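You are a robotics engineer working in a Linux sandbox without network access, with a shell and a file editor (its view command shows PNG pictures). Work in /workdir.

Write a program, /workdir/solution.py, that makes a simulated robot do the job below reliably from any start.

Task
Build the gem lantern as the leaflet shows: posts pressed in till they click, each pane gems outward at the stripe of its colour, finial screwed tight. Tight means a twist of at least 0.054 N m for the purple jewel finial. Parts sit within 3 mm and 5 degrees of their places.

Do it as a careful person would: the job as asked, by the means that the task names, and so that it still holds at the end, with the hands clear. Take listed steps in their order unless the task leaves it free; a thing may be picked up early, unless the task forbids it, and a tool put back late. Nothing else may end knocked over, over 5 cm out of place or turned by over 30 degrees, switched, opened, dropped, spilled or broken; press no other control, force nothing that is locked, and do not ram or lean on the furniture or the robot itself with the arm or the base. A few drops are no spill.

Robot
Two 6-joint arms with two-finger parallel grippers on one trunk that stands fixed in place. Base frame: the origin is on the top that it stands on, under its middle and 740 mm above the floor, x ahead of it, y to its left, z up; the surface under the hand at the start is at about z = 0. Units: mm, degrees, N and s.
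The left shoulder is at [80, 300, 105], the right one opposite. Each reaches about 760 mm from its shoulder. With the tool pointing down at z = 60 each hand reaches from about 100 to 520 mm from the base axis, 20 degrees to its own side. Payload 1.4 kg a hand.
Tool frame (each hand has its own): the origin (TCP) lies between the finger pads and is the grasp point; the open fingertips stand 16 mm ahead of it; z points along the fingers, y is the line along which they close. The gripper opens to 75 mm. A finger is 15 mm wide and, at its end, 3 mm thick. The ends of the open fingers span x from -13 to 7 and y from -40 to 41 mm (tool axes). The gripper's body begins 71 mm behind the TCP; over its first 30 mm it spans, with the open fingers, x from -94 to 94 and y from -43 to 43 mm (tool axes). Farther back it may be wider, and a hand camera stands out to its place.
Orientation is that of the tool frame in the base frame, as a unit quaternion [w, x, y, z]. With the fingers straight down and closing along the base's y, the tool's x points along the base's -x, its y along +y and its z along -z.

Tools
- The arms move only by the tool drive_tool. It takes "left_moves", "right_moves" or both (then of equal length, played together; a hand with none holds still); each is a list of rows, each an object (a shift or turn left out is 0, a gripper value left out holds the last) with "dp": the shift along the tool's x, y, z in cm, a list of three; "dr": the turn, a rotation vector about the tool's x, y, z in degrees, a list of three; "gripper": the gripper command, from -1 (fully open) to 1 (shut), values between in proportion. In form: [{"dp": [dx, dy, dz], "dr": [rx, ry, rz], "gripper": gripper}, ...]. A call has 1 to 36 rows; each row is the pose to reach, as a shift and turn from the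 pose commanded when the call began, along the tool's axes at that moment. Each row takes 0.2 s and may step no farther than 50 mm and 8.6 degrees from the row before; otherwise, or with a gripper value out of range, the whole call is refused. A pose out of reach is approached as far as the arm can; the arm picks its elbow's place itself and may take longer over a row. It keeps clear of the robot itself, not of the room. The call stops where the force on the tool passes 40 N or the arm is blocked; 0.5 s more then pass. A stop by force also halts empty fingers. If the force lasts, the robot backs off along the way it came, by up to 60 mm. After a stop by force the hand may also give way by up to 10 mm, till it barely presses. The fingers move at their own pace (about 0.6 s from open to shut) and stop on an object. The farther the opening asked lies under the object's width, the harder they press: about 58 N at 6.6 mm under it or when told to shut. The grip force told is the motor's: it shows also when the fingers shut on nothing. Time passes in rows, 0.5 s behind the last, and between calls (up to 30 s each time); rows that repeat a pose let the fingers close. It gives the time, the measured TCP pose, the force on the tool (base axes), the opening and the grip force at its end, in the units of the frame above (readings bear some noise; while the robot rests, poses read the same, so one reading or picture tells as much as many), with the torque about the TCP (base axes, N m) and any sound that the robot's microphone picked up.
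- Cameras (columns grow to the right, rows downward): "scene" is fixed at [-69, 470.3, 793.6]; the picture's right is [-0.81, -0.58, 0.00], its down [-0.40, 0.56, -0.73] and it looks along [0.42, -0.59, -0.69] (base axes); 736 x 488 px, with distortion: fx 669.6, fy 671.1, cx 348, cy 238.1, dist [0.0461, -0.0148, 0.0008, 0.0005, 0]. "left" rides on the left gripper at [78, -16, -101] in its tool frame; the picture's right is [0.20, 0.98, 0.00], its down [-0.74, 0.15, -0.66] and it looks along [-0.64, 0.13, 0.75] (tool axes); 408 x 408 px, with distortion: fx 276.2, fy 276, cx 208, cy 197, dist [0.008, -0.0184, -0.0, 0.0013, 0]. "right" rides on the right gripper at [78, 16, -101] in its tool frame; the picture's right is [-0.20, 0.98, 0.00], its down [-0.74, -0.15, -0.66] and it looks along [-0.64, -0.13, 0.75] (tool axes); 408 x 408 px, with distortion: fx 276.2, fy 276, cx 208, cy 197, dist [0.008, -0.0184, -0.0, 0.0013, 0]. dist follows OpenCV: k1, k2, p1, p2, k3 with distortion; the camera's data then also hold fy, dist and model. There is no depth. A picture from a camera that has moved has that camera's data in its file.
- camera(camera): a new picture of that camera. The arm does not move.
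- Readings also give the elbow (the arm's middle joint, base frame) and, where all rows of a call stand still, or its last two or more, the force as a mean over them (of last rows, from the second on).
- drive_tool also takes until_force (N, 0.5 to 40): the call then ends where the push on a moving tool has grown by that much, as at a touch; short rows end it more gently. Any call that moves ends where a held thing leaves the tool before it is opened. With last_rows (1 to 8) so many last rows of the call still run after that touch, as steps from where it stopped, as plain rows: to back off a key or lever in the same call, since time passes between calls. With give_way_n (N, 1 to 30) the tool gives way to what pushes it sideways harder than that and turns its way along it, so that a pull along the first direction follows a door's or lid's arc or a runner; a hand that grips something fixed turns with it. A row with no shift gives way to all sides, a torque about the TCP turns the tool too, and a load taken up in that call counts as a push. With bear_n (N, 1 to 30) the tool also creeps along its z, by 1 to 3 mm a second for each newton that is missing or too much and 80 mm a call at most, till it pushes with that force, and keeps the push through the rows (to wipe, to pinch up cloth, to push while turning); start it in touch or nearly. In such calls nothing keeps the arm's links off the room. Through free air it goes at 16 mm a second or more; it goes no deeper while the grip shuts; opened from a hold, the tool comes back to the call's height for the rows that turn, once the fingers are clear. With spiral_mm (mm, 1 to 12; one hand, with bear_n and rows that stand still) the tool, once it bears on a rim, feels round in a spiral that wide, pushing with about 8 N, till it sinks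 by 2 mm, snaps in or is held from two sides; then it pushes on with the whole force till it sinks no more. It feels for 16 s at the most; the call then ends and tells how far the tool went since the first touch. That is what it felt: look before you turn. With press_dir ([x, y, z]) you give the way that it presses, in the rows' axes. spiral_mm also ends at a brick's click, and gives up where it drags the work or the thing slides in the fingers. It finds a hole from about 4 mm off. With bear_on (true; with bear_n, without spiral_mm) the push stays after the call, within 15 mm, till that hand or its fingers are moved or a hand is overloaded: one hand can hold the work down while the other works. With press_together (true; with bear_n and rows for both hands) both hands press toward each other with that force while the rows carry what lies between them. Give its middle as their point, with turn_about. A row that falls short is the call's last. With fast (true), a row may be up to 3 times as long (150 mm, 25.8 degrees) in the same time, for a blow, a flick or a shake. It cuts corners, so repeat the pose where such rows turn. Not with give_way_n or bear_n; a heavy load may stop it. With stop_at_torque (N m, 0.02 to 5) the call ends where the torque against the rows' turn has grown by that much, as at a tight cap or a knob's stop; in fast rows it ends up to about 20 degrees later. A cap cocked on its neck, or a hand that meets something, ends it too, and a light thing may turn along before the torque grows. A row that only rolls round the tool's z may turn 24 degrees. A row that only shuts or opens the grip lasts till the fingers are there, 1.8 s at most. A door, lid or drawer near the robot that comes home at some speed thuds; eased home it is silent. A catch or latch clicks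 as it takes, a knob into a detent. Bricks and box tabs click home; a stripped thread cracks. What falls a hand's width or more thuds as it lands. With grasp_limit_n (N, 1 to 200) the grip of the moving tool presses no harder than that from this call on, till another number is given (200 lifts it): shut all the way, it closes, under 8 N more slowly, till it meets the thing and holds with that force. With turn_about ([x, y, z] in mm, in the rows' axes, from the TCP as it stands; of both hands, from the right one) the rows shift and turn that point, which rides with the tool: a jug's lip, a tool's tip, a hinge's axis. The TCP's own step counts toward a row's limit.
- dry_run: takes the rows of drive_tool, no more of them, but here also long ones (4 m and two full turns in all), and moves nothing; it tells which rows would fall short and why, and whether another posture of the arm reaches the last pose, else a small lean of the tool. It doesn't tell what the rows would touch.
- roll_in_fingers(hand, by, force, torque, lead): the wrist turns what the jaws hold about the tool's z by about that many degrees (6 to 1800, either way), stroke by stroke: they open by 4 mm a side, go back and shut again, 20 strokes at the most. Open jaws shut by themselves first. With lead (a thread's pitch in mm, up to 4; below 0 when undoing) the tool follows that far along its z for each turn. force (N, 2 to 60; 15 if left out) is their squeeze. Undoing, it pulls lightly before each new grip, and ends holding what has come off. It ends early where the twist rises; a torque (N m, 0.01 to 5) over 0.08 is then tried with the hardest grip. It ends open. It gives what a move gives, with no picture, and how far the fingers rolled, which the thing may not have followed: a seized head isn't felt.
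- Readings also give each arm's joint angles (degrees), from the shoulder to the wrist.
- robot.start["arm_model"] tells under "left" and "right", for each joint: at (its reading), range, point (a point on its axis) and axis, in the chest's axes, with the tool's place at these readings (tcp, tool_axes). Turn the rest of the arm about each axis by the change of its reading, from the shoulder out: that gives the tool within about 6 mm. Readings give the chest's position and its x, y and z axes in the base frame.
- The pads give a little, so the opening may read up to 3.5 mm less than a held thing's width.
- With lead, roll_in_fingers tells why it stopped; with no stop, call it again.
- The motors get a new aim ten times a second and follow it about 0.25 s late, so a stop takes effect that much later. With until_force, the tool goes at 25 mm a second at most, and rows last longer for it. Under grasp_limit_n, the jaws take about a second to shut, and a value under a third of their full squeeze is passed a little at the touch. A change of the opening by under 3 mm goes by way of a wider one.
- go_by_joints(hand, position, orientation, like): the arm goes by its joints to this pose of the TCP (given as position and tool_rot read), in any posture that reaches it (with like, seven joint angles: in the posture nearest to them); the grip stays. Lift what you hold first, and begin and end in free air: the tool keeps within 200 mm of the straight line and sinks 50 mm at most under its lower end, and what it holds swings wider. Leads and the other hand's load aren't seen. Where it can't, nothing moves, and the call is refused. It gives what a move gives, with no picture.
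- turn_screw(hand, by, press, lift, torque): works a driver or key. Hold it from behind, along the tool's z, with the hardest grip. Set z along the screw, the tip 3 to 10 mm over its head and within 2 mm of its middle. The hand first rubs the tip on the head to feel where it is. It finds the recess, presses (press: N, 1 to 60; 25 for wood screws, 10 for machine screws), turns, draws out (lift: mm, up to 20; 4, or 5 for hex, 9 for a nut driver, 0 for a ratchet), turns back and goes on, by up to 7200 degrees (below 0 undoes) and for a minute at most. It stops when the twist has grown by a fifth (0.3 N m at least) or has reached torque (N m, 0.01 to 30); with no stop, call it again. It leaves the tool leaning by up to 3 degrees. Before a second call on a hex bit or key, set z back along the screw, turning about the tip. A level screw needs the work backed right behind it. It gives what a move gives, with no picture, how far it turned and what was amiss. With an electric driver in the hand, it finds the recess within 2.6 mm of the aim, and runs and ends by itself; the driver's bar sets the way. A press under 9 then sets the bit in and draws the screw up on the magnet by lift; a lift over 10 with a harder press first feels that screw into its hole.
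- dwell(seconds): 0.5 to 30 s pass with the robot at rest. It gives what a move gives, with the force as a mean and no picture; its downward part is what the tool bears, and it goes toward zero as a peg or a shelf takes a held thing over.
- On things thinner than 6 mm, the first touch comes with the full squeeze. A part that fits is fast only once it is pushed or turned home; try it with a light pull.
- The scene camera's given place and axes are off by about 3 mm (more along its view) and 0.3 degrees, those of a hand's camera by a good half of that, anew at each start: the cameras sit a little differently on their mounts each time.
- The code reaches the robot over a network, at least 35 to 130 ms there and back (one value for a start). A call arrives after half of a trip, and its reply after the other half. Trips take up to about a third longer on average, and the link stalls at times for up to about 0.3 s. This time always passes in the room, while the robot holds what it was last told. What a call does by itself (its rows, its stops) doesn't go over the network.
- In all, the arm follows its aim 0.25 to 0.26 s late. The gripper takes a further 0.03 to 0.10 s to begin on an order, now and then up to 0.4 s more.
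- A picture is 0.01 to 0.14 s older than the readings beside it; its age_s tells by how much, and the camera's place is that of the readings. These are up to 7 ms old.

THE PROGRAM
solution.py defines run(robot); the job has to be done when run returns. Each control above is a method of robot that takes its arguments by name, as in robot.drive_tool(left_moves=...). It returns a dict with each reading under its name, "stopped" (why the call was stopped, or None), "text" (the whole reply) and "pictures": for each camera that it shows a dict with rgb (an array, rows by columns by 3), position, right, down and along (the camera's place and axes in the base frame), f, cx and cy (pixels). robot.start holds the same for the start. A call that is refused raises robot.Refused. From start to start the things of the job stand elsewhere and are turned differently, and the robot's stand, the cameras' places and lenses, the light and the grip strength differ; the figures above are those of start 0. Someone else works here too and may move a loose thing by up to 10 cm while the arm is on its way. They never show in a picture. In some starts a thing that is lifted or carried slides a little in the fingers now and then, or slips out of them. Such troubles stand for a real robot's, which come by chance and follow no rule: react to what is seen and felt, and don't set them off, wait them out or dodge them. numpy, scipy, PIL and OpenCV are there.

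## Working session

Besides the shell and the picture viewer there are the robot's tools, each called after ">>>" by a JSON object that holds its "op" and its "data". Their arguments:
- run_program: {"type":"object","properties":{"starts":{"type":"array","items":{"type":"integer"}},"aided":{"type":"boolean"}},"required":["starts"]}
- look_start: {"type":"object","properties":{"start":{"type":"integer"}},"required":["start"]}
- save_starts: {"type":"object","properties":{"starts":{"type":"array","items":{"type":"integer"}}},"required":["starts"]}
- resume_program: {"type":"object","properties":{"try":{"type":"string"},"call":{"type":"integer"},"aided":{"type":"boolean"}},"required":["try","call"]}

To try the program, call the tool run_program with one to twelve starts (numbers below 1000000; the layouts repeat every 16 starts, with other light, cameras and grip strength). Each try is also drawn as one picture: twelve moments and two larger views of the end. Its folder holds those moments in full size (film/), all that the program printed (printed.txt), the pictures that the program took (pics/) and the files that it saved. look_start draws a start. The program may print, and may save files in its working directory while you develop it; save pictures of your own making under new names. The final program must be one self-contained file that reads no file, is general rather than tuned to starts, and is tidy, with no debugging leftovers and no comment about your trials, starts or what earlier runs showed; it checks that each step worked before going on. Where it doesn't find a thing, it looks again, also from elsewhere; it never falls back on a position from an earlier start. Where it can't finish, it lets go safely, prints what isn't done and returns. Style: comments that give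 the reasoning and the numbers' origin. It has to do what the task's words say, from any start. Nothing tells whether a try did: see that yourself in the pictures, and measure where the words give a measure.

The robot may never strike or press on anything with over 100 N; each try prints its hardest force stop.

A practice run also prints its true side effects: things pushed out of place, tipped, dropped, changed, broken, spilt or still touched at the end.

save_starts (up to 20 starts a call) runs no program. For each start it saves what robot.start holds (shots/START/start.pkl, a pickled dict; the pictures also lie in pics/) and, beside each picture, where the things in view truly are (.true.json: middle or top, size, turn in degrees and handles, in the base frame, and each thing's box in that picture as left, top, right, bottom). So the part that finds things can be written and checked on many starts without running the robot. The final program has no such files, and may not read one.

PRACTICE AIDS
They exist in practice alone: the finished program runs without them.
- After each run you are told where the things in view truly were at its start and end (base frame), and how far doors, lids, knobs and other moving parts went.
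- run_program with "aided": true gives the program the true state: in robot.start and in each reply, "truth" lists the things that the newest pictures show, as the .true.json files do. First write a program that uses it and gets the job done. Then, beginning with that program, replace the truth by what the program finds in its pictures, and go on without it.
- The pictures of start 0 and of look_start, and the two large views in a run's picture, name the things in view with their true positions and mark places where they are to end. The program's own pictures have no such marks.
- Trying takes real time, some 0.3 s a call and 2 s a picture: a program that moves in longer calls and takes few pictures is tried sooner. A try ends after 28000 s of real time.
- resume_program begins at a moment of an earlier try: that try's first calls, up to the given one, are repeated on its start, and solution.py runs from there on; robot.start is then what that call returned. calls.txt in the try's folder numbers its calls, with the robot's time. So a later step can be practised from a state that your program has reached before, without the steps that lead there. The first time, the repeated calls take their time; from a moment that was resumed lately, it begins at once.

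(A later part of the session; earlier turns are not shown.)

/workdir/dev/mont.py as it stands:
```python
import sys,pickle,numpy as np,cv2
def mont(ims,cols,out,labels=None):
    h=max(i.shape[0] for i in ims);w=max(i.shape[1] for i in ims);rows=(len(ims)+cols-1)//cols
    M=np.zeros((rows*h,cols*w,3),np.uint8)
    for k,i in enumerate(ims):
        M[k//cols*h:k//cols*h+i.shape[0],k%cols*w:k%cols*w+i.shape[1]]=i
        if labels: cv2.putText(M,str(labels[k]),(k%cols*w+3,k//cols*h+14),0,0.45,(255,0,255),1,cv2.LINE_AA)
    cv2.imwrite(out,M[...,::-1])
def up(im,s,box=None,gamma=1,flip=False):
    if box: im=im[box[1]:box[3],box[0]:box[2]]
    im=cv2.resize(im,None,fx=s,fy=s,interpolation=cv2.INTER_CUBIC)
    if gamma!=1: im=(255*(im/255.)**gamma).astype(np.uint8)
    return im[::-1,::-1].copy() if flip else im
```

```bash
cd /workdir; cat dev/use.sh; cat dev/harness.py; cat dev/lib.py; cat dev/ed.py
```

```text
#!/bin/bash
# use.sh [RUN N] | final : freezes src and writes solution.py
cd /workdir; rm -rf frozen; cp -r src frozen
if [ "$1" = final ]; then cat src/*.py > solution.py
else
echo "import sys; sys.path.insert(0,'/workdir/dev')
from harness import *" > solution.py
if [ -n "$1" ]; then echo "def run(robot): resumed(robot,'$1',$2)" >> solution.py; else echo "def run(robot): session(robot,S.run)" >> solution.py; fi
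fi
cat src/*.py > tmp/whole.py; python -m pyflakes tmp/whole.py 2>/dev/null || python tmp/whole.py
"""development wrapper: logs calls, pictures and beliefs"""
import glob,pickle,sys,os,time,types,traceback,json
import numpy as np
def load():
    src=''.join(open(f).read() for f in sorted(glob.glob('/workdir/frozen/*.py')))
    fn=os.path.abspath('all.py') if '/runs/' in os.getcwd() else '/workdir/tmp/all.py'
    open(fn,'w').write(src)
    m=types.ModuleType('sol');sys.modules['sol']=m;exec(compile(src,fn,'exec'),m.__dict__);return m
S=load()
np.set_printoptions(precision=1,suppress=True,linewidth=200)
def fmt(P): return '%s r%s'%(S.at(P).round(1),np.r_[np.degrees(P[:2,2]),S.yaw_of(P)].round(1))
class Rec:
    def __init__(s,robot,start=None,n0=0):
        s.r=robot;s.start=start or robot.start;s.Refused=robot.Refused;s.n=n0;s.world=None;s.truth={};s.open=None;s.file=open('rec2.pkl','wb');s.t=0
        s.note(robot.start);s.t0=time.time();pickle.dump(s.start,open('start.pkl','wb'))
    def note(s,r):
        for t in r.get('truth') or []:
            if isinstance(t,dict) and 'name' in t and 'centre' in t:
                o=s.truth.get(t['name']);s.truth[t['name']]=t
                if o and 'post' not in t['name'] and (np.abs(np.subtract(o['centre'],t['centre'])).max()>1.5 or abs(o.get('tilt',0)-t.get('tilt',0))>2):
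                    O=[b for n,b in s.truth.items() if 'project board' in n][0]['centre']
                    print('   TRUE',t['name'],np.array(t['centre'])-[O[0]-35,O[1],0],t.get('yaw'),t.get('tilt'))
    def flush(s):
        if s.open is not None:
            w=s.world;d=s.open;s.open=None
            d['cam']=w.camera(S.Picture(d['camera'],d['data']));d['parts']={p.name:w.pose(p) for p in w.known()};d['belief']=belief(w)
            d['data']={k:v for k,v in d['data'].items() if k!='rgb'};pickle.dump(('pic',d),s.file);s.file.flush()
    def __getattr__(s,name):
        def call(**kw):
            s.flush()
            r=getattr(s.r,name)(**kw);s.n+=1
            who='>'.join(f.name for f in traceback.extract_stack() if f.filename.endswith('all.py') and f.name not in('run','drive','snap','build','attempt','install','advance','seat'))
            pickle.dump(('log',(s.n,name,kw,{k:v for k,v in r.items() if k!='pictures'})),s.file)
            if name=='camera':
                c=kw['camera'];s.open=dict(n=s.n,camera=c,data=r['pictures'][c],truth=r.get('truth'),who=who);print(s.n,'PIC',c,who)
            else:
                h=kw.get('hand') or ('left' if 'left_moves' in kw else 'right');s.t=r['time_s']
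                extra=[l for l in r['text'].split('\n') if not l.startswith(('left_','right_','chest','time_s','head','left joints','right joints'))]
                f=r.get(h+'_mean force',r[h+'_contact_force'])
                print(s.n,h[0].upper(),who,len(kw.get(h+'_moves',[])),' '.join('%s=%s'%(k,v) for k,v in kw.items() if 'moves' not in k and 'dir' not in k),'t%.0f'%r['time_s'],np.array(r[h+'_position']),'F',np.array(f),'tz %.2f'%r[h+'_ft_torque'][2],'w',r[h+'_width'],'g%.0f'%r[h+'_gripper_force'],'STOP '+r['stopped'] if r['stopped'] else '',' '.join(extra)[:300])
            s.note(r)
            return r
        return call
def enc(v):
    if isinstance(v,S.Part): return ('part',v.name)
    if isinstance(v,S.Spot): return ('spot',[enc(x) for x in v])
    return v
def dec(w,v):
    if isinstance(v,tuple) and v and v[0]=='part': return [q for q in w.parts if q.name==v[1]][0]
    if isinstance(v,tuple) and v and v[0]=='spot': return S.Spot(*[dec(w,x) for x in v[1]])
    return v
def belief(w):
    return dict(state=w.state.copy(),spread=w.spread.astype(np.float64),mount=dict(w.mount),told=dict(w.told),joints=dict(w.joints),width=dict(w.width),
        parts=[{k:enc(v) for k,v in p.__dict__.items() if k!='shape'} for p in w.parts])
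def restore(w,b):
    w.state=b['state'].copy();w.spread=b['spread'].copy();w.mount=dict(b['mount']);w.told=dict(b['told']);w.joints=dict(b['joints']);w.width=dict(b['width'])
    for p,d in zip(w.parts,b['parts']): p.__dict__.update({k:dec(w,v) for k,v in d.items()})
def spy(owner,name,after=None,before=None):
    f=getattr(owner,name,None)
    if f is None: return
    def g(*a,**k):
        if before: before(*a,**k)
        r=f(*a,**k)
        if after: after(r,*a,**k)
        return r
    setattr(owner,name,g)
def instrument(rec):
    W=S.World;init=W.__init__;meas=W.measure
    def i2(self,robot): init(self,robot);rec.world=self
    def m2(self,picture,part=None,*a,**k):
        c0=self.camera(picture)
        sh=meas(self,picture,part,*a,**k)
        if sh is not None:
            print('      ',part.name if part else 'board','%.2f'%sh,(fmt(self.pose(part))+' sd%s'%np.sqrt(np.diag(self.spread)[self.slot[part]]) if part else ''),'dcam',S.at(self.camera(picture))-S.at(c0),'own %s'%self.state[self.slot[part]] if part and part.hand else '')
        return sh
    W.__init__=i2;W.measure=m2
    spy(S,'plan',lambda r,w,p,*g:print('PLAN',p.name,[(m.hand,round(float(m.cost),1),round(180-S.tilt_of(m.grasp))) for m in r]))
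    spy(S,'misfit',lambda r,w,p,g:r<3 and print('SEATED',p.name,r<=1,round(r,2),fmt(S.inv(w.pose(g.base)@g.pose)@w.pose(p))))
    spy(S.Transfer,'lift_off',lambda r,T:print('     LIFT_OFF',r))
    spy(S.Transfer,'strain',lambda r,T,h:print('     strain at %.1f: %.1f slack %.1f'%(h,r,T.slack),S.at(S.inv(T.goal())@T.world.pose(T.part))))
    spy(S.Transfer,'on_stud',lambda r,T:print('     ON_STUD',r))
    spy(S.Scout,'examine',lambda r,s,p,P:print('EXAMINED',p.name,r,fmt(P),fmt(s.world.pose(p)) if r else ''))
    spy(S,'fits_at',lambda r,v,p,x:print('     fits',p.name,x,[(round(float(f.merit),1),round(f.share,2),round(S.tilt_of(f.pose))) for f in r[:3]]))
    spy(S.Builder,'advance',before=lambda B,p,g:checkpoint(rec,str(rec.n),B.arms))
    spy(S.Screw,'__init__',before=lambda s,w,arms:checkpoint(rec,str(rec.n),arms))
    spy(S.Scout,'get_bearings',lambda r,s:checkpoint(rec,str(rec.n),s.arms))
def session(robot,body,start=None,n0=0):
    out=sys.stdout;sys.stdout=open('out.txt','w',1)
    def p2(*a): print('!',*a);print(rec.n,*a,file=out)
    S.print=p2
    rec=Rec(robot,start,n0);instrument(rec);c0=time.process_time()
    try: body(rec)
    except Exception: traceback.print_exc(file=sys.stdout);print(traceback.format_exc()[-400:],file=out)
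    rec.flush();rec.file.close()
    print('calls',rec.n,'real %.0f'%(time.time()-rec.t0),'cpu %.0f'%(time.process_time()-c0),file=out)
    sys.stdout=out
def true_pose(rec,part):
    O=[t for n,t in rec.truth.items() if 'project board' in n][0]['centre']
    t=[t for n,t in rec.truth.items() if part.name in n]
    if t: return S.shift(np.array(t[0]['centre'])-[O[0]-35,O[1],0])@S.yawed(t[0]['yaw'])@S.shift(0,0,-t[0]['size'][2]/2)
def checkpoint(rec,name,arms):
    rec.flush();os.makedirs('ck',exist_ok=True);pickle.dump(dict(n=rec.n,belief=belief(rec.world),aims={h:a.aim for h,a in arms.items()},truth=rec.truth),open(f'ck/{name}.pkl','wb'));print('CK',name)
def resumed(robot,run,n,body=None):
    d=glob.glob('/workdir/runs/'+run)[0];c=pickle.load(open(f'{d}/ck/{n}.pkl','rb'))
    def b(rec):
        rec.truth={**c['truth'],**rec.truth}
        B=S.Builder(rec);restore(B.world,c['belief'])
        for h,a in B.arms.items(): a.aim=c['aims'][h]
        if body: return body(rec,B)
        S.Builder=lambda robot:B;S.run(rec)
    session(robot,b,pickle.load(open(d+'/start.pkl','rb')),c['n'])
def with_drops(names,seed=0,span=(0.05,1)):
    """test aid: opens the gripper once on the way for each of these parts"""
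    todo=list(names);follow=S.Arm.follow
    def f(arm,path,width=None):
        p=arm.load()
        if p and p.name in todo:
            todo.remove(p.name);rng=np.random.default_rng([seed,len(todo),int(abs(arm.world.state).sum()*1000)])
            t=rng.uniform(*span);k=max(int(len(path)*t),3);follow(arm,path[:k]);print('! TESTDROP',p.name,round(t,2),fmt(arm.world.pose(p)))
            arm.grip(S.GRIPS[p.kind].width+14);arm.grip(0,rows=6)
        return follow(arm,path,width)
    S.Arm.follow=f
def with_shove(rec,when,way,off=4):
    """test aid: the left hand pushes the plinth away behind the program's back"""
    B1=S.Builder(rec);w1=B1.world;q0=dict(w1.joints);B1.scout.get_bearings()
    def sync(src,dst):
        dst.world.hear(src.world.reply)
        for a in dst.arms.values(): a.relax()
    def shove():
        a=B1.arms['left'];back=w1.joints['left'].copy();d=S.unit(np.r_[way,0]);n=np.cross(S.UP,d)
        p0=-d*84+n*off+[0,0,26];p1=p0+d*(14+S.norm(way));to=p0-S.at(w1.links('left')[0]);yaw=np.degrees(np.arctan2(to[1],to[0]))
        P=lambda p:S.hold(p,yaw,12)
        a.travel(P(p0+[0,0,45]),10);a.line(P(p0),10);a.line(P(p1),5,touching=True);a.relax();a.line(P(p1-8*d+[0,0,60]),10)
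        w1.forget(w1.plinth);a.travel(back,75);print('! TESTSHOVE',when,way)
    if when=='early': shove()
    for h,a in B1.arms.items(): a.travel(S.TUCKED);a.follow(S.joint_path([w1.joints[h],S.raised(q0[h],20),q0[h]])[0],75)
    rec.flush();B2=S.Builder(rec);todo=[1]
    def once(*a,**k):
        if todo: todo.pop();sync(B2,B1);shove();sync(B1,B2)
    spy(S.Scout,'find_board',lambda r,s,p:sync(B1,B2) if B2.world.reply is rec.start else 0)
    if when=='calibrate': spy(S.Scout,'calibrate',before=once)
    if when=='carry': spy(S.Transfer,'hover',before=once)
    S.Builder=lambda robot:B2;S.run(rec)
def with_candle_at(rec,xy,stale=False,whole=False):
    """test aid: sets the candle down at a place of the base frame, forgets it, and hides it from the scene camera"""
    B=S.Builder(rec);w=B.world;B.scout.get_bearings();B.scout.check_loose_parts(w.candle);old=S.spot_of(w,w.candle)
    goal=S.Spot(None,S.resting(S.CANDLE,w.pose(w.stand)@S.shift(*xy,0)))
    m=S.plan(w,w.candle,goal);S.print('plan',[(x.hand,round(x.cost,1)) for x in m])
    B.check_seat=lambda p,g:S.norm(S.at(w.pose(p))-S.at(w.place(g)))<12;B.install(w.candle,goal);w.candle.built=False;w.candle.failed=[];del B.check_seat
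    B.stand_clear();w.forget(w.candle);w.candle.hint=old if stale else None;S.print('hidden')
    S.Scout.sweep=lambda s:iter(())
    B.install(w.candle,S.Spot(w.plinth,S.shift(0,0,-S.RECESS_DEPTH),S.RECESS_DEPTH));S.print('candle in')
    if whole: S.print('survey',len(list(B.scout.survey(np.zeros(3)))))
    B.stand_clear()
def after_drop(tries=None):
    """test aid: goes on from a finial's drop in an unlogged try, with the belief of a logged one"""
    def body(rec,B):
        w=B.world;S.print('TEXT',rec.r.start['text'][-330:].replace('\n',' | '),rec.r.start['stopped'],rec.r.start['right_width'])
        w.hear(rec.r.start);w.loosen(w.plinth,[1,1,0,0,0,1]);w.loosen(w.roof,[1,1,0,0,0,1])
        for a in B.arms.values(): a.relax()
        w.finial.hint=S.Spot(w.roof,S.shift(0,0,S.KNOB_TOP),S.STUD,60);w.forget(w.finial);B.arms['right'].grip(42)
        if tries:
            n=[0]
            def count(*a):
                n[0]+=1
                if n[0]>tries: raise RuntimeError('enough')
            spy(S.Builder,'advance',before=count)
        S.Builder=lambda robot:B;S.run(rec)
    return body
import glob,pickle,sys
exec(compile(''.join(open(f).read() for f in sorted(glob.glob('/workdir/src/*.py'))).replace('self.count = len(keep)','self.count = len(keep); self.kept = keep'),'/workdir/tmp/all.py','exec'))
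open('/workdir/tmp/all.py','w').write(''.join(open(f).read() for f in sorted(glob.glob('/workdir/src/*.py'))))
from mont import mont,up
np.set_printoptions(precision=2,suppress=True,linewidth=170)
def overlay(pic,cam,scene,s=3,box=None,gamma=.7,bodies=None):
    im=up(pic.rgb,s,None,gamma).copy()
    for b,(sh,_) in enumerate(scene):
        if PAINTS[sh.solids[0].paint]=='robot' or (bodies is not None and b not in bodies): continue
        e=Edges(pic,cam,scene,b)
        if not e.count: continue
        e.search(5);ok=e._kernel(np.zeros(6),0.9).max(-1)>.2
        for p,o in zip(e.pixel,ok):
            cv2.circle(im,tuple(np.round(((p+.5)*s-.5)*8).astype(int).tolist()),max(6,int(2.5*s)),(0,255,255) if o else (255,0,0),-1,cv2.LINE_AA,3)
    if box is not None:
        box=[int(max(0,b*s)) for b in box];im=im[box[1]:box[3],box[0]:box[2]]
    return im[::-1,::-1].copy() if pic.camera!='scene' else im
def fit_rel(pic,cam,scene,body,sig,movecam):
    "independent fit; moves the camera (movecam) or the body"
    sh,pose=scene[body];c=carry(pose,sh.middle)
    if movecam:
        J=np.eye(6);d=c-at(cam);J[:3,3:]=np.radians(np.cross(np.eye(3),d).T);S=J@np.diag(np.square(sig))@J.T
    else: S=np.diag(np.square(sig))*1.
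    tot=np.zeros(6);sc=list(scene)
    for it in range(4):
        e=Edges(pic,cam,sc,body)
        if e.count<8: return None,0,None
        m=e.best_move(-tot,S,it==0);tot+=m
        M=shift(m[:3])@pivot(e.centre,turn(m[3:]))
        if movecam: cam=inv(M)@cam
        else: sc[body]=(sh,M@sc[body][1])
    return (cam if movecam else sc[body][1]),e.share(m),e
MOUNT0={h:np.array([[SIDE[h]*0.2034,-0.7385,-0.6428,77.6],[0.9791,SIDE[h]*0.1534,SIDE[h]*0.1335,-SIDE[h]*16.2],[0,-0.6565,0.7543,-100.6],[0,0,0,1]]) for h in HANDS}
def truth_things(s):
    import json
    T={}
    for c in ['scene','left','right']:
        for t in json.load(open(f'/workdir/shots/{s%16}/pics/000_{c}.true.json'))['things']: T[(t['name'],tuple(t.get('centre',[0])))]=t
    return list(T.values())
def static_scene(s):
    O=[t for t in truth_things(s) if 'plinth' in t['name']][0]['centre'];B=shift(O[0],O[1],0)
    sc=[(BOARD,B)]+[(POST,B@shift(RACK_X,y,RACK_TOP)) for y in RACK_Y]
    sc+=[(pane_shape(c),B@shift(HOLDER_X,y,BOARD_TOP)@yawed(180)@about(1,2.)) for c,y in zip(('blue','yellow','green','red'),HOLDER_Y)]
    for t in truth_things(s):
        for k,sh,h in (('candle',CANDLE,57),('roof',ROOF,62),('finial',FINIAL,32)):
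            if k in t['name']: sc.append((sh,shift(t['centre'])@yawed(t['yaw'])@shift(0,0,-h/2)))
    return sc
def own_mask(h,cam,w=75):
    T=cam@inv(MOUNT0[h]);return [(FINGER_MASK[s],T@shift(0,s*w/2,0)) for s in(-1,1)]+[(PALM_MASK,T)]
def edge_report(views,body,R=3.5,minn=15,filt=None):
    "views: (pic,cam,scene); prints for each model edge where the pictures put it"
    acc={}
    for p,cam,sc in views:
        b=body(sc) if callable(body) else body
        if b is None: continue
        sh,pose=sc[b];e=Edges(p,cam,sc,b)
        if not e.count: continue
        e.search(8)
        for i,k in enumerate(e.kept): acc.setdefault(sh.line[k],[]).append((e.rate[i,:3]@pose[:3,:3],e.offset[i],e.strength[i]))
    for ln in sorted(acc):
        v=acc[ln]
        if len(v)<minn: continue
        mid=sh.point[sh.line==ln].mean(0);d=sh.along[ln]
        if filt and not filt(sh.solid[ln],mid,d): continue
        A,O,S=map(np.array,zip(*v));a=unit(np.cross(d,np.eye(3)[np.argmin(abs(d))]));b=np.cross(d,a)
        g=np.arange(-R,R+.01,.2);G=np.array([x*a+y*b for x in g for y in g])
        sc=np.array([np.log1p((S*np.exp(-.5*((O-(A@m)[:,None])/.6)**2)).max(1)/.08).mean() for m in G])-0.01*norm(G)**2
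        m=G[sc.argmax()];w=np.linalg.eigvalsh(unit(A).T@unit(A)/len(A))
        print(sh.solid[ln],'mid',mid.round(1),'dir',d.round(1),'->',(mid+m).round(1),'n',len(v),'sc %.1f cond %.2f'%(sc.max(),w[1]**.5))
class FakeRobot:
    def __init__(s,start): s.start=start
class Lazy(dict):
    def __missing__(s,k):
        from PIL import Image
        return np.array(Image.open(s['file']))
def load_run(r):
    d=(glob.glob(f'/workdir/runs/{r}') or sorted(glob.glob(f'/workdir/runs/{r}*')))[0]
    if glob.glob(d+'/rec.pkl'): R=pickle.load(open(d+'/rec.pkl','rb'))
    else:
        R=dict(pics=[],log=[]);f=open(d+'/rec2.pkl','rb')
        while True:
            try: k,v=pickle.load(f)
            except Exception: break
            R['pics' if k=='pic' else 'log'].append(v)
        files=[g for g in sorted(glob.glob(d+'/pics/*.png'),key=lambda g:int(g.split('/')[-1].split('_')[0])) if '/000_' not in g]
        for v,g in zip(R['pics'],files): v['data']=Lazy(v['data'],file=g)
    R['start']=pickle.load(open(d+'/start.pkl','rb'));R['dir']=d;return R
def dec(w,v):
    if isinstance(v,tuple) and v and v[0]=='part': return [q for q in w.parts if q.name==v[1]][0]
    if isinstance(v,tuple) and v and v[0]=='spot': return Spot(*[dec(w,x) for x in v[1]])
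    return v
def world_of(R,b):
    w=World(FakeRobot(R['start']))
    w.state=b['state'].copy();w.spread=b['spread'].copy();w.mount=dict(b['mount']);w.told=dict(b['told']);w.joints=dict(b['joints']);w.width=dict(b['width'])
    for p,q in zip(w.parts,b['parts']): p.__dict__.update({k:dec(w,v) for k,v in q.items()})
    return w
def world_at(R,n):
    d=[d for d in R['pics'] if d['n']<=n][-1];return world_of(R,d['belief']),Picture(d['camera'],d['data'])
def world_ck(R,n): return world_of(R,pickle.load(open(R['dir']+f'/ck/{n}.pkl','rb'))['belief'])
def ideal_world(s):
    w=World(FakeRobot(pickle.load(open(f'/workdir/shots/{s}/start.pkl','rb'))));T=truth_things(s)
    O=[t for t in T if 'plinth' in t['name']][0]['centre'];w.put(w.stand,shift(-O[0],-O[1],0),[0]*6)
    w.put(w.plinth,shift(0,0,33),[.1]*6)
    for p,y in zip(w.posts,RACK_Y): w.put(p,shift(RACK_X,y,RACK_TOP),[.1]*6)
    for c,y in zip(("blue", "yellow", "green", "red"), HOLDER_Y): w.put(w.panes[c],shift(HOLDER_X, y, BOARD_TOP) @ yawed(180)@about(1,2.),[.1]*6)
    t=[t for t in T if 'gem lantern leaflet' in t['name']]
    w.put(w.leaflet,w.pose(w.stand)@shift(t[0]['centre'][:2],0)@yawed(t[0]['yaw']+90)@shift(-96,0,0) if t else shift(215,20,0),[.1]*6)
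    return w
def tune(make,par,views,sig,rounds=3,steps=(-1.2,-.6,-.25,.25,.6,1.2),fixed=()):
    "views: (pic,cam,scene) with the body first"
    def score(par):
        sh=make(**par);t=0
        for p,cam,sc in views:
            e=Edges(p,cam,[(sh,sc[0][1])]+sc[1:],0)
            if e.count: e.search(3);t+=(e.score(np.zeros(6),.6)-1.2*e.vote.sum())
        return t
    for r in range(rounds):
        sh=make(**par);shs=[]
        for p,cam,sc in views:
            sc[0]=(sh,sc[0][1]);P,s,e=fit_rel(p,cam,sc,0,sig,False);shs.append(round(s,2))
            if P is not None: sc[0]=(sh,P)
        best=score(par);print(shs,round(best))
        for k in par:
            if k in fixed: continue
            c=[(score({**par,k:par[k]+d}),par[k]+d) for d in steps]+[(best,par[k])]
            best,par[k]=max(c)
        print({k:round(v,2) for k,v in par.items()})
    return par
sys.modules.setdefault('sol',sys.modules[__name__])
def sub(f,*pairs):
    import glob
    p=glob.glob('/workdir/src/'+f+'*')[0];s=open(p).read()
    for a,b in zip(pairs[::2],pairs[1::2]):
        assert s.count(a)==1,(f,s.count(a),a[:80])
        s=s.replace(a,b)
    open(p,'w').write(s)
def between(f,a,b,new):
    import glob
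    p=glob.glob('/workdir/src/'+f+'*')[0];s=open(p).read();i=s.index(a);j=s.index(b,i) if b else len(s)
    open(p,'w').write(s[:i]+new+s[j:])
```

```bash
cd /workdir; cat solution.py > tmp/stub_059.py; cat tmp/stub_059.py; dev/use.sh final; cp solution.py tmp/solution_059.py; md5sum solution.py; cat src/00_head.py src/80_plan.py src/95_run.py
```

```text
import sys; sys.path.insert(0,'/workdir/dev')
from harness import *
def run(robot):
    with_drops(['finial']*3,1,(0.15,0.7)); session(robot,S.run)
bf686288882cde2891c971b0244e5ddc  solution.py
"""Builds the gem lantern: candle, four posts, four panes, roof and finial, in the leaflet's order.

The arms' readings are degrees off, while the parts fit to half a millimetre. So the edges of the
kit's shapes are matched to every picture, and one filter (World) learns from these matches both
the arms' errors and the parts' places. Scout finds things, plan chooses hands and grasps, Transfer
and Screw do the handling, and Builder checks each step and begins it anew after a mishap.
"""
import collections
import functools
import heapq
import itertools

import cv2
import numpy as np
from scipy import ndimage
from scipy.spatial import ConvexHull
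from scipy.spatial.transform import Rotation


# ---------------------------------------------------------------- choosing hands and grasps

class Grip:
    """How a kind of part is held.

    `points` are places for the pads (forward, up; the best first), `yaws` suit its faces, `opening`
    is what the fingers come and go with, and `squeeze` is in N. Where the kit keeps the part upright
    in a rack or holder, it stands `sunk` that deep.
    """

    def __init__(self, points, yaws, pitch, width, opening, squeeze, sunk=0):
        self.yaws, self.width, self.opening = np.array(yaws), width, opening
        self.squeeze, self.sunk = squeeze, sunk
        pitches = np.arange(-pitch, pitch + 1, 5)
        variants = np.vstack([hold([ahead, 0, up], 0, pitches) for ahead, up in points])
        self.grasps = yawed(self.yaws)[:, None] @ variants


ROUND, SQUARE = range(0, 360, 15), range(0, 360, 90)
JEWEL = 20.0  # height of the finial's widest part
GRIPS = {"candle": Grip([(0, 23)], ROUND, 120, 38, 54, 30),
         "post": Grip(itertools.product((0, -5, 5), (85, 55, 25)), SQUARE, 120, 18, 34, 200, TENON),
         "pane": Grip(itertools.product((0, -12, 12, -23), (64, 54, 44, 74, 84)), (-90, 90), 60, 3.5, 16,
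                      200, HOLDER_TOP - BOARD_TOP),
         "roof": Grip([(0, 46)], SQUARE, 60, 28, 46, 200),
         "finial": Grip([(0, JEWEL), (-3, JEWEL), (3, JEWEL)], ROUND, 150, 25, 42, 20)}
FLAME = Grip([(0, 48)], ROUND, 10, 8, 20, 20)  # for a candle in a corner too tight to get round it
# A place for a part: its pose relative to a base part, how far it goes down into something there,
# and by how many degrees the hand must be able to turn it clockwise.
Spot = collections.namedtuple("Spot", "base pose depth twist", defaults=(0, 0))
Move = collections.namedtuple("Move", "cost hand grip grasp spot")
REGRASP = 3.0  # the cost of setting a part down and taking it anew


def spot_of(world, part):
    """The spot at which a part rests now."""
    pose = world.pose(part)
    depth = POST_HEIGHT if part.kind == "pane" and part.base else GRIPS[part.kind].sunk
    return Spot(part.base, inv(world.pose(part.base)) @ pose, depth if tilt_of(pose) < 30 else 0)


def lift_from(spot):
    """How far a part has to rise to be free; over the posts the arm has little height to spare."""
    return float(np.clip(spot.depth + 12, 28, POST_HEIGHT + 8))


def lifted(pose, height, lean=0.0):
    """A part's pose some way above its rest.

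    An upright hand can't reach as high as a pane has to go. The 5 mm funnels let the pane lean as
    it enters; below them it may use only half of the grooves' 1.4 mm of play, or it would jam.
    """
    limit = np.degrees(np.arctan2(0.7, POST_HEIGHT - 5 - height)) * np.clip(height / 60, 0, 1)
    return shift(UP * height) @ pose @ about(1, np.clip(lean, -limit, limit))


def best_lean(world, hand, pose, lift, grasps):
    """For each grasp, the lean that serves best on the way up, and the joints' room with it."""
    leans = np.array([0, -3, 3, -6, 6, -9, 9] if lift > 60 else [0])
    heights = (0, 76, 82, 88, lift) if lift > 60 else (0, lift)
    room = np.array([np.min([joint_room(world.joints_for(hand, lifted(pose, height, lean) @ grasps))
                             for height in heights], 0) for lean in leans])
    best = (np.minimum(room, 5).T - np.abs(leans) / 10).argmax(-1)
    return leans[best], np.choose(best, room)


def grasp_costs(world, part, grip, spot):
    """How awkward each hand, yaw and variant is for a part at a spot; infinite where impossible."""
    pose, lift = world.place(spot), lift_from(spot)
    grasps = grip.grasps.reshape(-1, 4, 4)
    tools = pose @ grasps
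    pads = carry(grasps, [[0, 0, PAD]])[:, 0]
    # The pads close about level, the tool points downward, and the part stays clear of the palm.
    sound = ((np.abs(tools[:, 2, 1]) < 0.4) & (tools[:, 2, 2] < -0.3)
             & (carry(inv(grasps), part.shape.corners)[..., 2].min(1) > -56))
    costs = np.full((len(HANDS), len(tools)), np.inf)
    for cost, hand in zip(costs, HANDS):
        lean, room = best_lean(world, hand, pose, lift, grasps)
        usable = np.flatnonzero(sound & (room > 1))
        if len(usable):
            obstacles = Obstacles(world, hand, [part], other_parked=True)
            joints = [world.joints_for(hand, shift(UP * z) @ tools[usable]) for z in (0, min(lift, 35))]
            gap = np.min([obstacles.hand_gaps(rows, grip.opening) for rows in joints], (0, 2))
            awkward = (((180 - tilt_of(tools[usable])) / 45)**2 + 3 * np.abs(tools[usable, 2, 1])
                       + (lean[usable] / 10)**2 + np.maximum(60 - joints[0][:, 2], 0) / 60
                       + 2 / room[usable] + 2 / np.maximum(gap, 1) + norm(pads[usable] - pads[0]) / 100)
            cost[usable] = np.where(gap > 1.5, awkward, np.inf)
        for move in part.failed:
            if move.hand == hand:
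                cost += 0.5 + 1.5 * (norm(rotvec(inv(move.grasp) @ grasps)) < 12)
    costs = costs.reshape(len(HANDS), len(grip.yaws), -1)
    steps = int(spot.twist * len(grip.yaws) / 360)
    return np.max([np.roll(costs, step, axis=1) for step in range(steps + 1)], 0)


def best_move(part, grip, here, there, spot):
    """The best one grasp for both ends of a move, given the costs at each of them."""
    total = here[:, :, None] + there[:, None]
    if part.kind == "pane":  # all other parts look the same from each of their yaws
        total[:, ~np.eye(len(grip.yaws), dtype=bool)] = np.inf
    hand, first, second, variant = np.unravel_index(total.argmin(), total.shape)
    return Move(total.min(), HANDS[hand], grip, grip.grasps[first, variant],
                spot._replace(pose=spot.pose @ yawed(grip.yaws[second] - grip.yaws[first])))


def slot(world, colour):
    """A pane's place between two posts, gems outward."""
    return Spot(world.plinth, yawed(STRIPE_YAW[colour]) @ shift(SOCKET, 0, 0), POST_HEIGHT)


def stops_for(world, part):
    """Spots where a part can be set down, to be taken anew by another hand or grasp."""
    others = [other for other in world.known() if other is not part]
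    if part.kind == "pane":
        spots = [slot(world, colour) for colour in STRIPE_YAW if all(post.built for post in world.posts)]
        spots += [Spot(None, shift(at(holder)), GRIPS["pane"].sunk) for holder in HOLDERS]
        return [spot._replace(pose=spot.pose @ yawed(facing)) for spot in spots for facing in (0, 180)
                if all(norm(at(world.pose(other)) - at(world.place(spot))) > 20
                       for other in others)]
    taken = np.vstack([BOARD.point[BOARD.solid > 0],
                       *(carry(world.pose(other), other.shape.point) for other in others)])
    places = np.stack(grid(np.arange(-200, 130, 20), np.arange(-360, 361, 20), [0]), 1)
    size = {"roof": 90, "post": 56}.get(part.kind, 35)
    room = np.array([norm((taken - place)[:, :2]).min() for place in places]) - size
    room[(np.abs(over_board(places)) < size) | (norm(places - at(world.pose(world.plinth))) < 100)] = -999
    attitudes = [] if part.kind == "post" else [np.eye(4)]
    # So close to the table a hand can tip a part by only 60 degrees; let go at 120, it lies down.
    tilt = tilt_of(world.pose(part))
    attitudes += [yawed(yaw) @ about(1, lying) @ shift(-part.shape.bulk)
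                  for lying, least in ((90, 45), (120, 150)) if tilt > least for yaw in range(0, 360, 60)]
    spots = []
    # About 330 mm ahead of the robot, a hand can take most attitudes.
    for handy in carry(world.pose(world.stand), [[330, y, 0] for y in (0, -200, 200)]):
        merit = np.minimum(room, 60) - norm(places - handy) / 5 - 999 * (room < 8)
        best = merit.argmax()
        spots += [Spot(None, resting(part.shape, shift(places[best]) @ attitude))
                  for attitude in attitudes if room[best] >= 8]
        room[norm(places - places[best]) < 60] = -999
    return spots


def plan(world, part, goal, grip=None):
    """The cheapest chain of moves that takes a part to a goal; empty if there is none."""
    grip = grip or GRIPS[part.kind]
    spots = [goal, spot_of(world, part), *stops_for(world, part)]

    @functools.cache
    def costs_at(k):
        return grasp_costs(world, part, grip, spots[k])

    order = itertools.count()
    queue = [(0.0, next(order), 1, [])]
    done = set()
    while queue:
        total, _, here, moves = heapq.heappop(queue)
        if here == 0:
            return moves
        if here in done:
            continue
        done.add(here)
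        for k in sorted(set(range(len(spots))) - done):
            move = best_move(part, grip, costs_at(here), costs_at(k), spots[k])
            if np.isfinite(move.cost):
                cost = total + move.cost + REGRASP * (k > 0)
                heapq.heappush(queue, (cost, next(order), k, moves + [move]))
            if k == 0 and move.cost < REGRASP + 1:
                break
    return plan(world, part, goal, FLAME) if grip is GRIPS["candle"] else []


# ---------------------------------------------------------------- the job

class Builder:
    """Takes the leaflet's steps in their order."""

    def __init__(self, robot):
        self.world = World(robot)
        self.arms = {hand: Arm(self.world, hand) for hand in HANDS}
        self.scout = Scout(self.world, self.arms)

    def build(self):
        world = self.world
        if not world.plinth.built:
            self.scout.get_bearings()
        self.install(world.candle, Spot(world.plinth, shift(0, 0, -RECESS_DEPTH), RECESS_DEPTH))
        # The sockets farthest from the rack come first, so that no post is carried over another.
        for post, quarter in zip(world.posts, (3, 2, 0, 1)):
            self.install(post, Spot(world.plinth, QUARTERS[quarter] @ shift(SOCKET, SOCKET, 0), TENON))
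        # Within a step the order is free; it decides which slots and holders a pane can rest in.
        for step in (("yellow", "blue"), ("red", "green")):
            for colour in min(itertools.permutations(step), key=self.effort):
                self.install(world.panes[colour], slot(world, colour))
        on_posts = Spot(world.plinth, shift(0, 0, POST_HEIGHT - TRAY_DEPTH), TRAY_DEPTH)
        self.install(world.roof, on_posts)
        self.install(world.finial, Spot(world.roof, shift(0, 0, KNOB_TOP), STUD, 60))
        world.roof.built = False  # it lies loose, so screwing may have shifted it
        self.install(world.roof, on_posts)

    def effort(self, colours):
        """The cost of putting two panes in, one after the other."""
        world = self.world
        first, second = (world.panes[colour] for colour in colours)
        goal, kept = slot(world, colours[0]), (first.base, first.anchor)
        plans = [plan(world, first, goal)]
        first.base, first.anchor = goal.base, goal.pose
        plans.append(plan(world, second, slot(world, colours[1])))
        first.base, first.anchor = kept
        return sum(sum(move.cost + REGRASP for move in moves) or 99 for moves in plans)

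    def install(self, part, goal):
        """Gets a part into its place, starting anew from wherever it is after each mishap."""
        failures = 0
        for _ in range(14):
            if part.built:
                return
            try:
                self.scout.check_loose_parts(part)
                part.built = self.advance(part, goal)
            except Lost as lost:
                print(f"{lost}; looking for it".capitalize())
            except Stuck as stuck:
                print(str(stuck).capitalize())
                failures += 1
                if failures == 4:
                    raise
        raise Stuck(f"the {part.name} doesn't stay in its place")

    def advance(self, part, goal):
        """Makes a part's next move; tells whether that finished it."""
        world = self.world
        lies_loose = part.kind not in ("post", "finial")
        if lies_loose and misfit(world, part, goal) < 3 and self.check_seat(part, goal):
            return True
        if not (part.fast and part.base):
            moves = plan(world, part, goal)
            if not moves:
                raise Stuck(f"neither hand can take the {part.name} to its place")
            part.fast = False
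            try:
                self.arms[OTHER[moves[0].hand]].park()
                Transfer(world, self.arms[moves[0].hand], part, moves[0]).run()
            except Stuck:
                part.failed.append(moves[0])
                raise
            if len(moves) > 1:
                return False
        if part.kind == "finial":
            print(f"The finial bears a twist of {Screw(world, self.arms).run():.2f} N m")
        return part.fast if part.kind == "post" else self.check_seat(part, goal)

    def check_seat(self, part, goal):
        """Whether a part sits in its place. One view may mislead, so a no gets two more."""
        world = self.world
        pose, seen = world.place(goal), spot_of(world, part)
        if misfit(world, part, goal) > 1 and not self.scout.confirm(part, pose, goal.base):
            part.hint = seen
            raise Lost(part)
        return misfit(world, part, goal) <= 1

    def stand_clear(self):
        for arm in self.arms.values():
            try:
                arm.park()
            except Stuck as stuck:
                print(str(stuck).capitalize())


def run(robot):
    builder = Builder(robot)
    try:
        builder.build()
    except Stuck as stuck:
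        print(f"Gave up: {stuck}")
    builder.stand_clear()
    missing = [part.name for part in builder.world.kit if not part.built]
    print("Not done: " + ", ".join(missing) if missing else "Done: the lantern is built")
```

```bash
cd /workdir; cat src/85_handle.py
```

```text
# ---------------------------------------------------------------- picking and placing

# Where to try next when a part meets a rim: again where it is seen to belong, then round about.
RETRIES = [(0, 0), (0, 0), (0, 0), (1, 2), (-1, -2), (2, -1), (-2, 1),
           (0, 0), (-1.5, -3), (1.5, 3), (3, 0), (-3, 0)]


def misfit(world, part, spot):
    """How far a part is measured off a spot; 1 is the task's 3 mm or 5 degrees, less a margin for error."""
    error = inv(world.place(spot)) @ world.pose(part)
    if part.kind == "pane":  # its top shows best, and with that in both grooves, all of it is
        corners = np.array([[0, side * PANE_EDGE, PANE_HEIGHT] for side in (-1, 1)])
        return (np.abs(carry(error, corners) - corners) / [2.7, 9, 2.7]).max()
    askew = 0 if part.kind in ("candle", "finial") else wrap(yaw_of(error), 90)
    return max(norm(carry(error, part.shape.middle) - part.shape.middle) / 2.7,
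               np.hypot(tilt_of(error), askew) / 4)


class Transfer:
    """One hand takes one part to one spot."""

    def __init__(self, world, arm, part, move):
        self.world, self.arm, self.part, self.move = world, arm, part, move
        self.grasp, self.spot, self.grip = move.grasp, move.spot, move.grip
        self.origin = spot_of(world, part)
        self.lean = 0.0
        self.slack = 0.0  # the strain that joint friction alone makes on the way down

    def run(self):
        self.arm.heard = ""
        try:
            self.pick()
            try:
                self.lift()
                self.seat()
            except Stuck:
                self.put_back()
                raise
            self.release()
        except Lost:
            self.back_off()
            raise

    def goal(self):
        return self.world.place(self.spot)

    def above(self, tool, pose):
        """The tool raised until its fingertips clear the part, if that stands at a pose."""
        depth = carry(pose, self.part.shape.corners)[:, 2].max() - carry(tool, [0, 0, 2 * PAD])[2]
        return self.arm.reachable(shift(UP * max(depth + 12, 0)) @ tool)

    def sight(self):
        """The resting part's pose in a new picture; it is lost if its edges don't show."""
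        if self.world.misses(self.arm.hand, self.part, 0.5):
            raise Lost(self.part)
        return self.world.pose(self.part)

    def missed(self):
        """The fingers didn't get round the part; another grasp is preferred next time."""
        self.part.failed.append(self.move)
        return Lost(self.part)

    def pick(self):
        world, arm, part = self.world, self.arm, self.part
        arm.travel(self.above(world.pose(part) @ self.grasp, world.pose(part)), self.grip.opening)
        rest = self.sight()
        arm.line(self.above(rest @ self.grasp, rest))
        for limit in (12, 22):  # a first stop may be joint friction, which reads as up to 15 N
            stopped = arm.line(rest @ self.grasp, 10, touching=True, until_force=limit)
            rest = self.sight()
            if not stopped:
                break
        else:
            raise self.missed()
        arm.settle(rest @ self.grasp, within=1.0)
        self.origin = spot_of(world, part)
        arm.grip(0, self.grip.squeeze, touching=True, rows=6)
        if not -3 < arm.width() - self.grip.width < 4:  # the pads give by about 3 mm
            raise self.missed()
        # Flat pads set the part's place between them; along them it stays where it was seen.
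        error = inv(arm.pose()) @ rest @ self.grasp
        error = shift(at(error) * [1, 0, 1]) @ turn(rotvec(error) * [0, 1, 0])
        world.attach(part, arm.hand, self.grasp @ inv(error), [0.6, 0.3, 0.6, 0.5, 0.8, 0.7])
        part.grip, part.confirmed = self.grip, False

    def lift(self):
        world = self.world
        rest, lift = world.place(self.origin), lift_from(self.origin)
        lean = best_lean(world, self.arm.hand, rest, lift, world.grasp(self.part))[0]
        self.bring([lifted(rest, lift * t, lean) for t in eased(int(lift / 6) + 4)])

    def bring(self, poses, touching=False, push=0, **options):
        """Leads the held part through poses, one to a row, pushing it down with some newtons."""
        grasp = self.world.grasp(self.part)
        aims = [self.arm.aim_for(pose @ grasp, -push * UP, at(pose)) for pose in poses]
        return self.arm.drive(self.arm.rows_to(aims[0], 6) + aims[1:] + aims[-1:] * 2,
                              touching=touching, **options)

    def hover(self, pose):
        """Carries the part to a pose and looks how it sits in the fingers now."""
        world, arm = self.world, self.arm
        arm.travel(arm.reachable(pose @ world.grasp(self.part)))
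        self.watch()
        world.measure(world.look("scene"), self.part)

    def watch(self):
        self.world.track_load(self.world.look(self.arm.hand), self.part)
        if self.spot.base and self.world.plinth_gone:
            raise Stuck("the plinth is not where it was")

    def offset(self):
        """Where the part is, seen from its goal."""
        return at(self.world.pose(self.part)) - at(self.goal())

    def over_spot(self):
        return norm(self.offset()[:2]) < 20

    def height(self):
        return self.offset()[2]

    def tool_at(self, height, aside=(0, 0)):
        return shift(aside, 0) @ lifted(self.goal(), height, self.lean) @ self.world.grasp(self.part)

    def align(self, height, aside=(0, 0)):
        self.arm.settle(self.tool_at(height, aside), at(inv(self.world.grasp(self.part))), 0.7)

    def strain(self, height):
        """By how many mm the part is held back from a height, with 3 N counted as another mm."""
        return self.height() - height + self.arm.force()[2] / 3

    def lower(self, height, aside=(0, 0)):
        """Lowers the part gently; tells whether it got there without meeting anything.

        Friction alone leaves the hand up to 2 mm short, a rim at least a peck's 3.5 mm.
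        """
        self.arm.line(self.tool_at(height, aside), 3, touching=True)
        return self.strain(height) - self.slack < 3.2

    def approach(self, aside=(0, 0)):
        """Brings the part to just over the rim of its spot, with a last look on the way."""
        self.arm.line(self.tool_at(self.spot.depth + 7, aside), 6)
        self.watch()
        self.align(self.spot.depth + 3, aside)
        self.slack = max(self.arm.force()[2] / 3, 0)

    def clicked(self):
        """Whether a post's catch was heard to snap in, and not to pop out again."""
        return self.part.kind == "post" and self.arm.heard.rfind("snap") > self.arm.heard.rfind("pop")

    def enter(self, feel=False):
        """Gets the part past the rim of its spot by short pecks.

        Feeling round may drag the plinth along, so it waits until a peck has missed twice.
        """
        depth, drift = self.spot.depth, np.zeros(2)
        for misses, retry in enumerate(RETRIES, 1):
            aside = retry - drift
            self.approach(aside)
            if (self.lower(depth - 3.5, aside) and self.lower(depth - 7, aside)) or self.clicked():
                return
            # Friction and play in the joints lead the part astray, but the same way each time.
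            self.watch()
            drift = np.clip(self.offset()[:2] - aside, -2, 2)
            if feel and misses >= 2:
                self.align(depth + 3, retry - drift)
                self.arm.drive([self.arm.aim] * 3, touching=True, bear_n=4, spiral_mm=4,
                               press_dir=(-self.arm.pose()[2, :3]).tolist())
                self.arm.relax()
                if self.height() < depth - 5 or self.clicked():
                    return
        raise Stuck(f"the {self.part.name} doesn't go in")

    def land(self):
        """Lowers the part until it bears on something."""
        for height in (2, 0, -2, -4):
            if not self.lower(height):
                break

    def seat(self):
        if self.part.kind == "post" and self.spot.base:
            self.seat_post()
        elif self.part.kind == "pane" and self.spot.depth:
            self.seat_pane()
        elif self.spot.twist:
            self.seat_finial()
        else:
            self.hover(lifted(self.goal(), self.spot.depth + 16))
            if self.spot.depth:
                self.enter()
            else:
                self.approach()
            self.land()

    def seat_post(self):
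        self.hover(lifted(self.goal(), TENON + 14))
        self.enter(feel=True)
        self.lower(0.5)
        for force in (8, 14, 22, 30):  # the catch takes between 4 and 8 N
            if not self.clicked():
                pose = lifted(self.goal(), min(self.height(), 2))
                self.bring([pose], True, force)
                # A caught post has sunk by about 2 mm; easing off to the old height would draw it out.
                self.bring([lifted(pose, -2) if self.clicked() else pose], True)
        if not self.clicked():
            raise Stuck(f"{self.part.name} doesn't click")

    def seat_pane(self):
        world, arm = self.world, self.arm
        lift = lift_from(self.spot)
        self.lean = best_lean(world, arm.hand, self.goal(), lift, world.grasp(self.part))[0]
        self.hover(lifted(self.goal(), lift + 3, self.lean))
        for aside in RETRIES:
            if self.thread_pane(aside) and self.slide_pane():
                self.land()
                return
            self.rise()
            self.watch()
        raise Stuck(f"the {self.part.name} doesn't go in")

    def thread_pane(self, aside):
        """Gets the pane's lower corners into two grooves, one after the other.

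        The pane has only half a mm to spare in width. Tipped by 6 degrees, its lower corner is
        dipped into its groove and pushed home; that groove then guides the other corner in.
        A holder has no funnels, so there the other corner is also swung to and fro over its groove.
        """
        world, arm, depth = self.world, self.arm, self.spot.depth
        grasp = world.grasp(self.part)
        inward, sway = (2.5, 0) if self.spot.base else (4, 3)

        def cornered(side, height, tip, outward, swing):
            return (lifted(self.goal(), depth + height, self.lean)
                    @ shift(aside[0], 0.6 * aside[1] + side * outward, 0)
                    @ pivot([0, side * PANE_EDGE, 0], yawed(swing) @ about(0, -side * tip)))

        def through(*keys):
            steps = np.vstack([np.linspace(*pair, 5)[1:] for pair in itertools.pairwise(keys)])
            poses = [cornered(side, *step) for step in steps]
            self.bring(poses, True)
            return self.strain(at(poses[-1])[2] - at(self.goal())[2]) - self.slack

        over, dipped, home = (4, 6, -inward, 0), (-4.5, 6, -inward, 0), (-4.5, 6, 4, 0)
        side = max((-1, 1), key=lambda side: joint_room(
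            world.joints_for(arm.hand, cornered(side, *over) @ grasp)))
        arm.settle(cornered(side, *over) @ grasp, at(inv(grasp)), 0.8)
        self.slack = max(arm.force()[2] / 3, 0)
        if through(over, dipped) > 3.2:
            return False
        swings = [(-5, 1.5 - k, 4, sway * (-1)**k) for k in range(4)] if sway else [(-5, 0, 4, 0)]
        return through(dipped, home, *swings, (-10, 0, 2, 0)) < 5 and self.lower(depth - 16)

    def slide_pane(self):
        """Slides the pane down, if it is seen to stand in both grooves; tells whether it got there."""
        self.watch()
        edges = [[0, side * PANE_EDGE, 0] for side in (-1, 1)]
        if np.abs(carry(inv(self.goal()) @ self.world.pose(self.part), edges)[:, 0]).max() > 5:
            return False
        for limit in (10, 20):  # a first stop may be joint friction
            top = self.height()
            if not self.bring([lifted(self.goal(), top + (4 - top) * t, self.lean) for t in eased(16)],
                              True, until_force=limit):
                break
        return self.height() < 12

    def seat_finial(self):
        """Sets the finial on the stud and turns it, wobbling a little, until the thread takes."""
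        for yaw in (-self.spot.twist, 0):
            self.hover(lifted(self.goal() @ yawed(yaw), STUD + 14))
        for wobble in (1.5, 3, 3, 4.5):
            self.approach()
            self.lower(STUD - 1)
            pose = lifted(self.goal(), self.height() - 1)
            self.bring([shift(carry(yawed(720 * t), [wobble * np.sin(np.pi * t), 0, 0])) @ pose
                        @ yawed(-self.spot.twist * t) for t in np.linspace(0, 1, 18)], True, 4)
            if self.on_stud() or not self.lift_off():
                self.part.fast = True
                return
        raise Stuck("the finial doesn't take the thread")

    def on_stud(self):
        """Whether the stud holds the finial back when the hand is led 5 mm to either side."""
        pose, side = self.world.pose(self.part), self.arm.pose()[:3, 1]
        places = []
        for way in (5, -5):
            self.bring([shift(way * side) @ pose], True, 1.5)
            self.watch()
            places.append(self.offset() @ side)
        self.bring([pose], True, 4)
        return places[0] - places[1] < 3.5 and abs(np.mean(places)) < 2

    def lift_off(self):
        """Tells whether the finial comes off the stud. If the roof comes along, both go back down."""
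        world = self.world
        pose, height = world.pose(self.part), self.height()
        self.bring([lifted(pose, TRAY_DEPTH - 2)], True)
        before = world.belief()
        world.loosen(world.roof, [2, 2, 5, 1, 1, 1])
        world.look(self.arm.hand)
        if self.height() - height > (at(world.pose(self.part)) - at(pose))[2] / 2:
            return True
        world.return_to(before)
        self.bring([pose], True, 4)
        return False

    def rise(self):
        """Draws the held part straight out of its spot."""
        low, lift = self.height(), lift_from(self.spot)
        if low < lift and self.over_spot():
            self.bring([lifted(self.goal(), low + (lift - low) * t, self.lean)
                        for t in eased(int((lift - low) / 6) + 4)])

    def put_back(self):
        """Returns the part to where it was taken from, or else sets it down where it is."""
        try:
            self.rise()
            self.spot, self.lean = self.origin, 0.0
            if self.over_spot() and self.height() < max(self.spot.depth - 5, 5):
                self.land()
            else:
                self.seat()
        except Stuck:
            self.arm.set_down()
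            raise Lost(self.part) from None
        self.release()

    def release(self):
        """Lets go, withdraws, and looks where the part has come to rest."""
        world, arm, part = self.world, self.arm, self.part
        rest = lifted(self.goal(), THREAD) if self.spot.twist else self.goal()
        world.put(part, rest, [1, 1, 1.5, 1, 1, 1.5], self.spot.base)
        world.loosen(world.plinth, [0.3, 0.3, 0, 0, 0, 0.2])
        part.fast = part.fast or self.clicked()
        arm.grip(self.grip.opening, touching=True)
        arm.relax()
        arm.line(self.above(arm.pose(), rest), 10)
        self.sight()

    def back_off(self):
        """Withdraws the empty hand. A lost part is likeliest at the nearer end of its way."""
        world, arm, part = self.world, self.arm, self.part
        part.hint = min(self.origin, self.spot, key=lambda spot: norm(
            (at(world.place(spot)) - at(arm.pose()))[:2]))
        world.forget(part)
        arm.grip(self.grip.opening, touching=True)
        arm.relax()
        arm.line(self.above(arm.pose(), world.place(part.hint)), 10)
```

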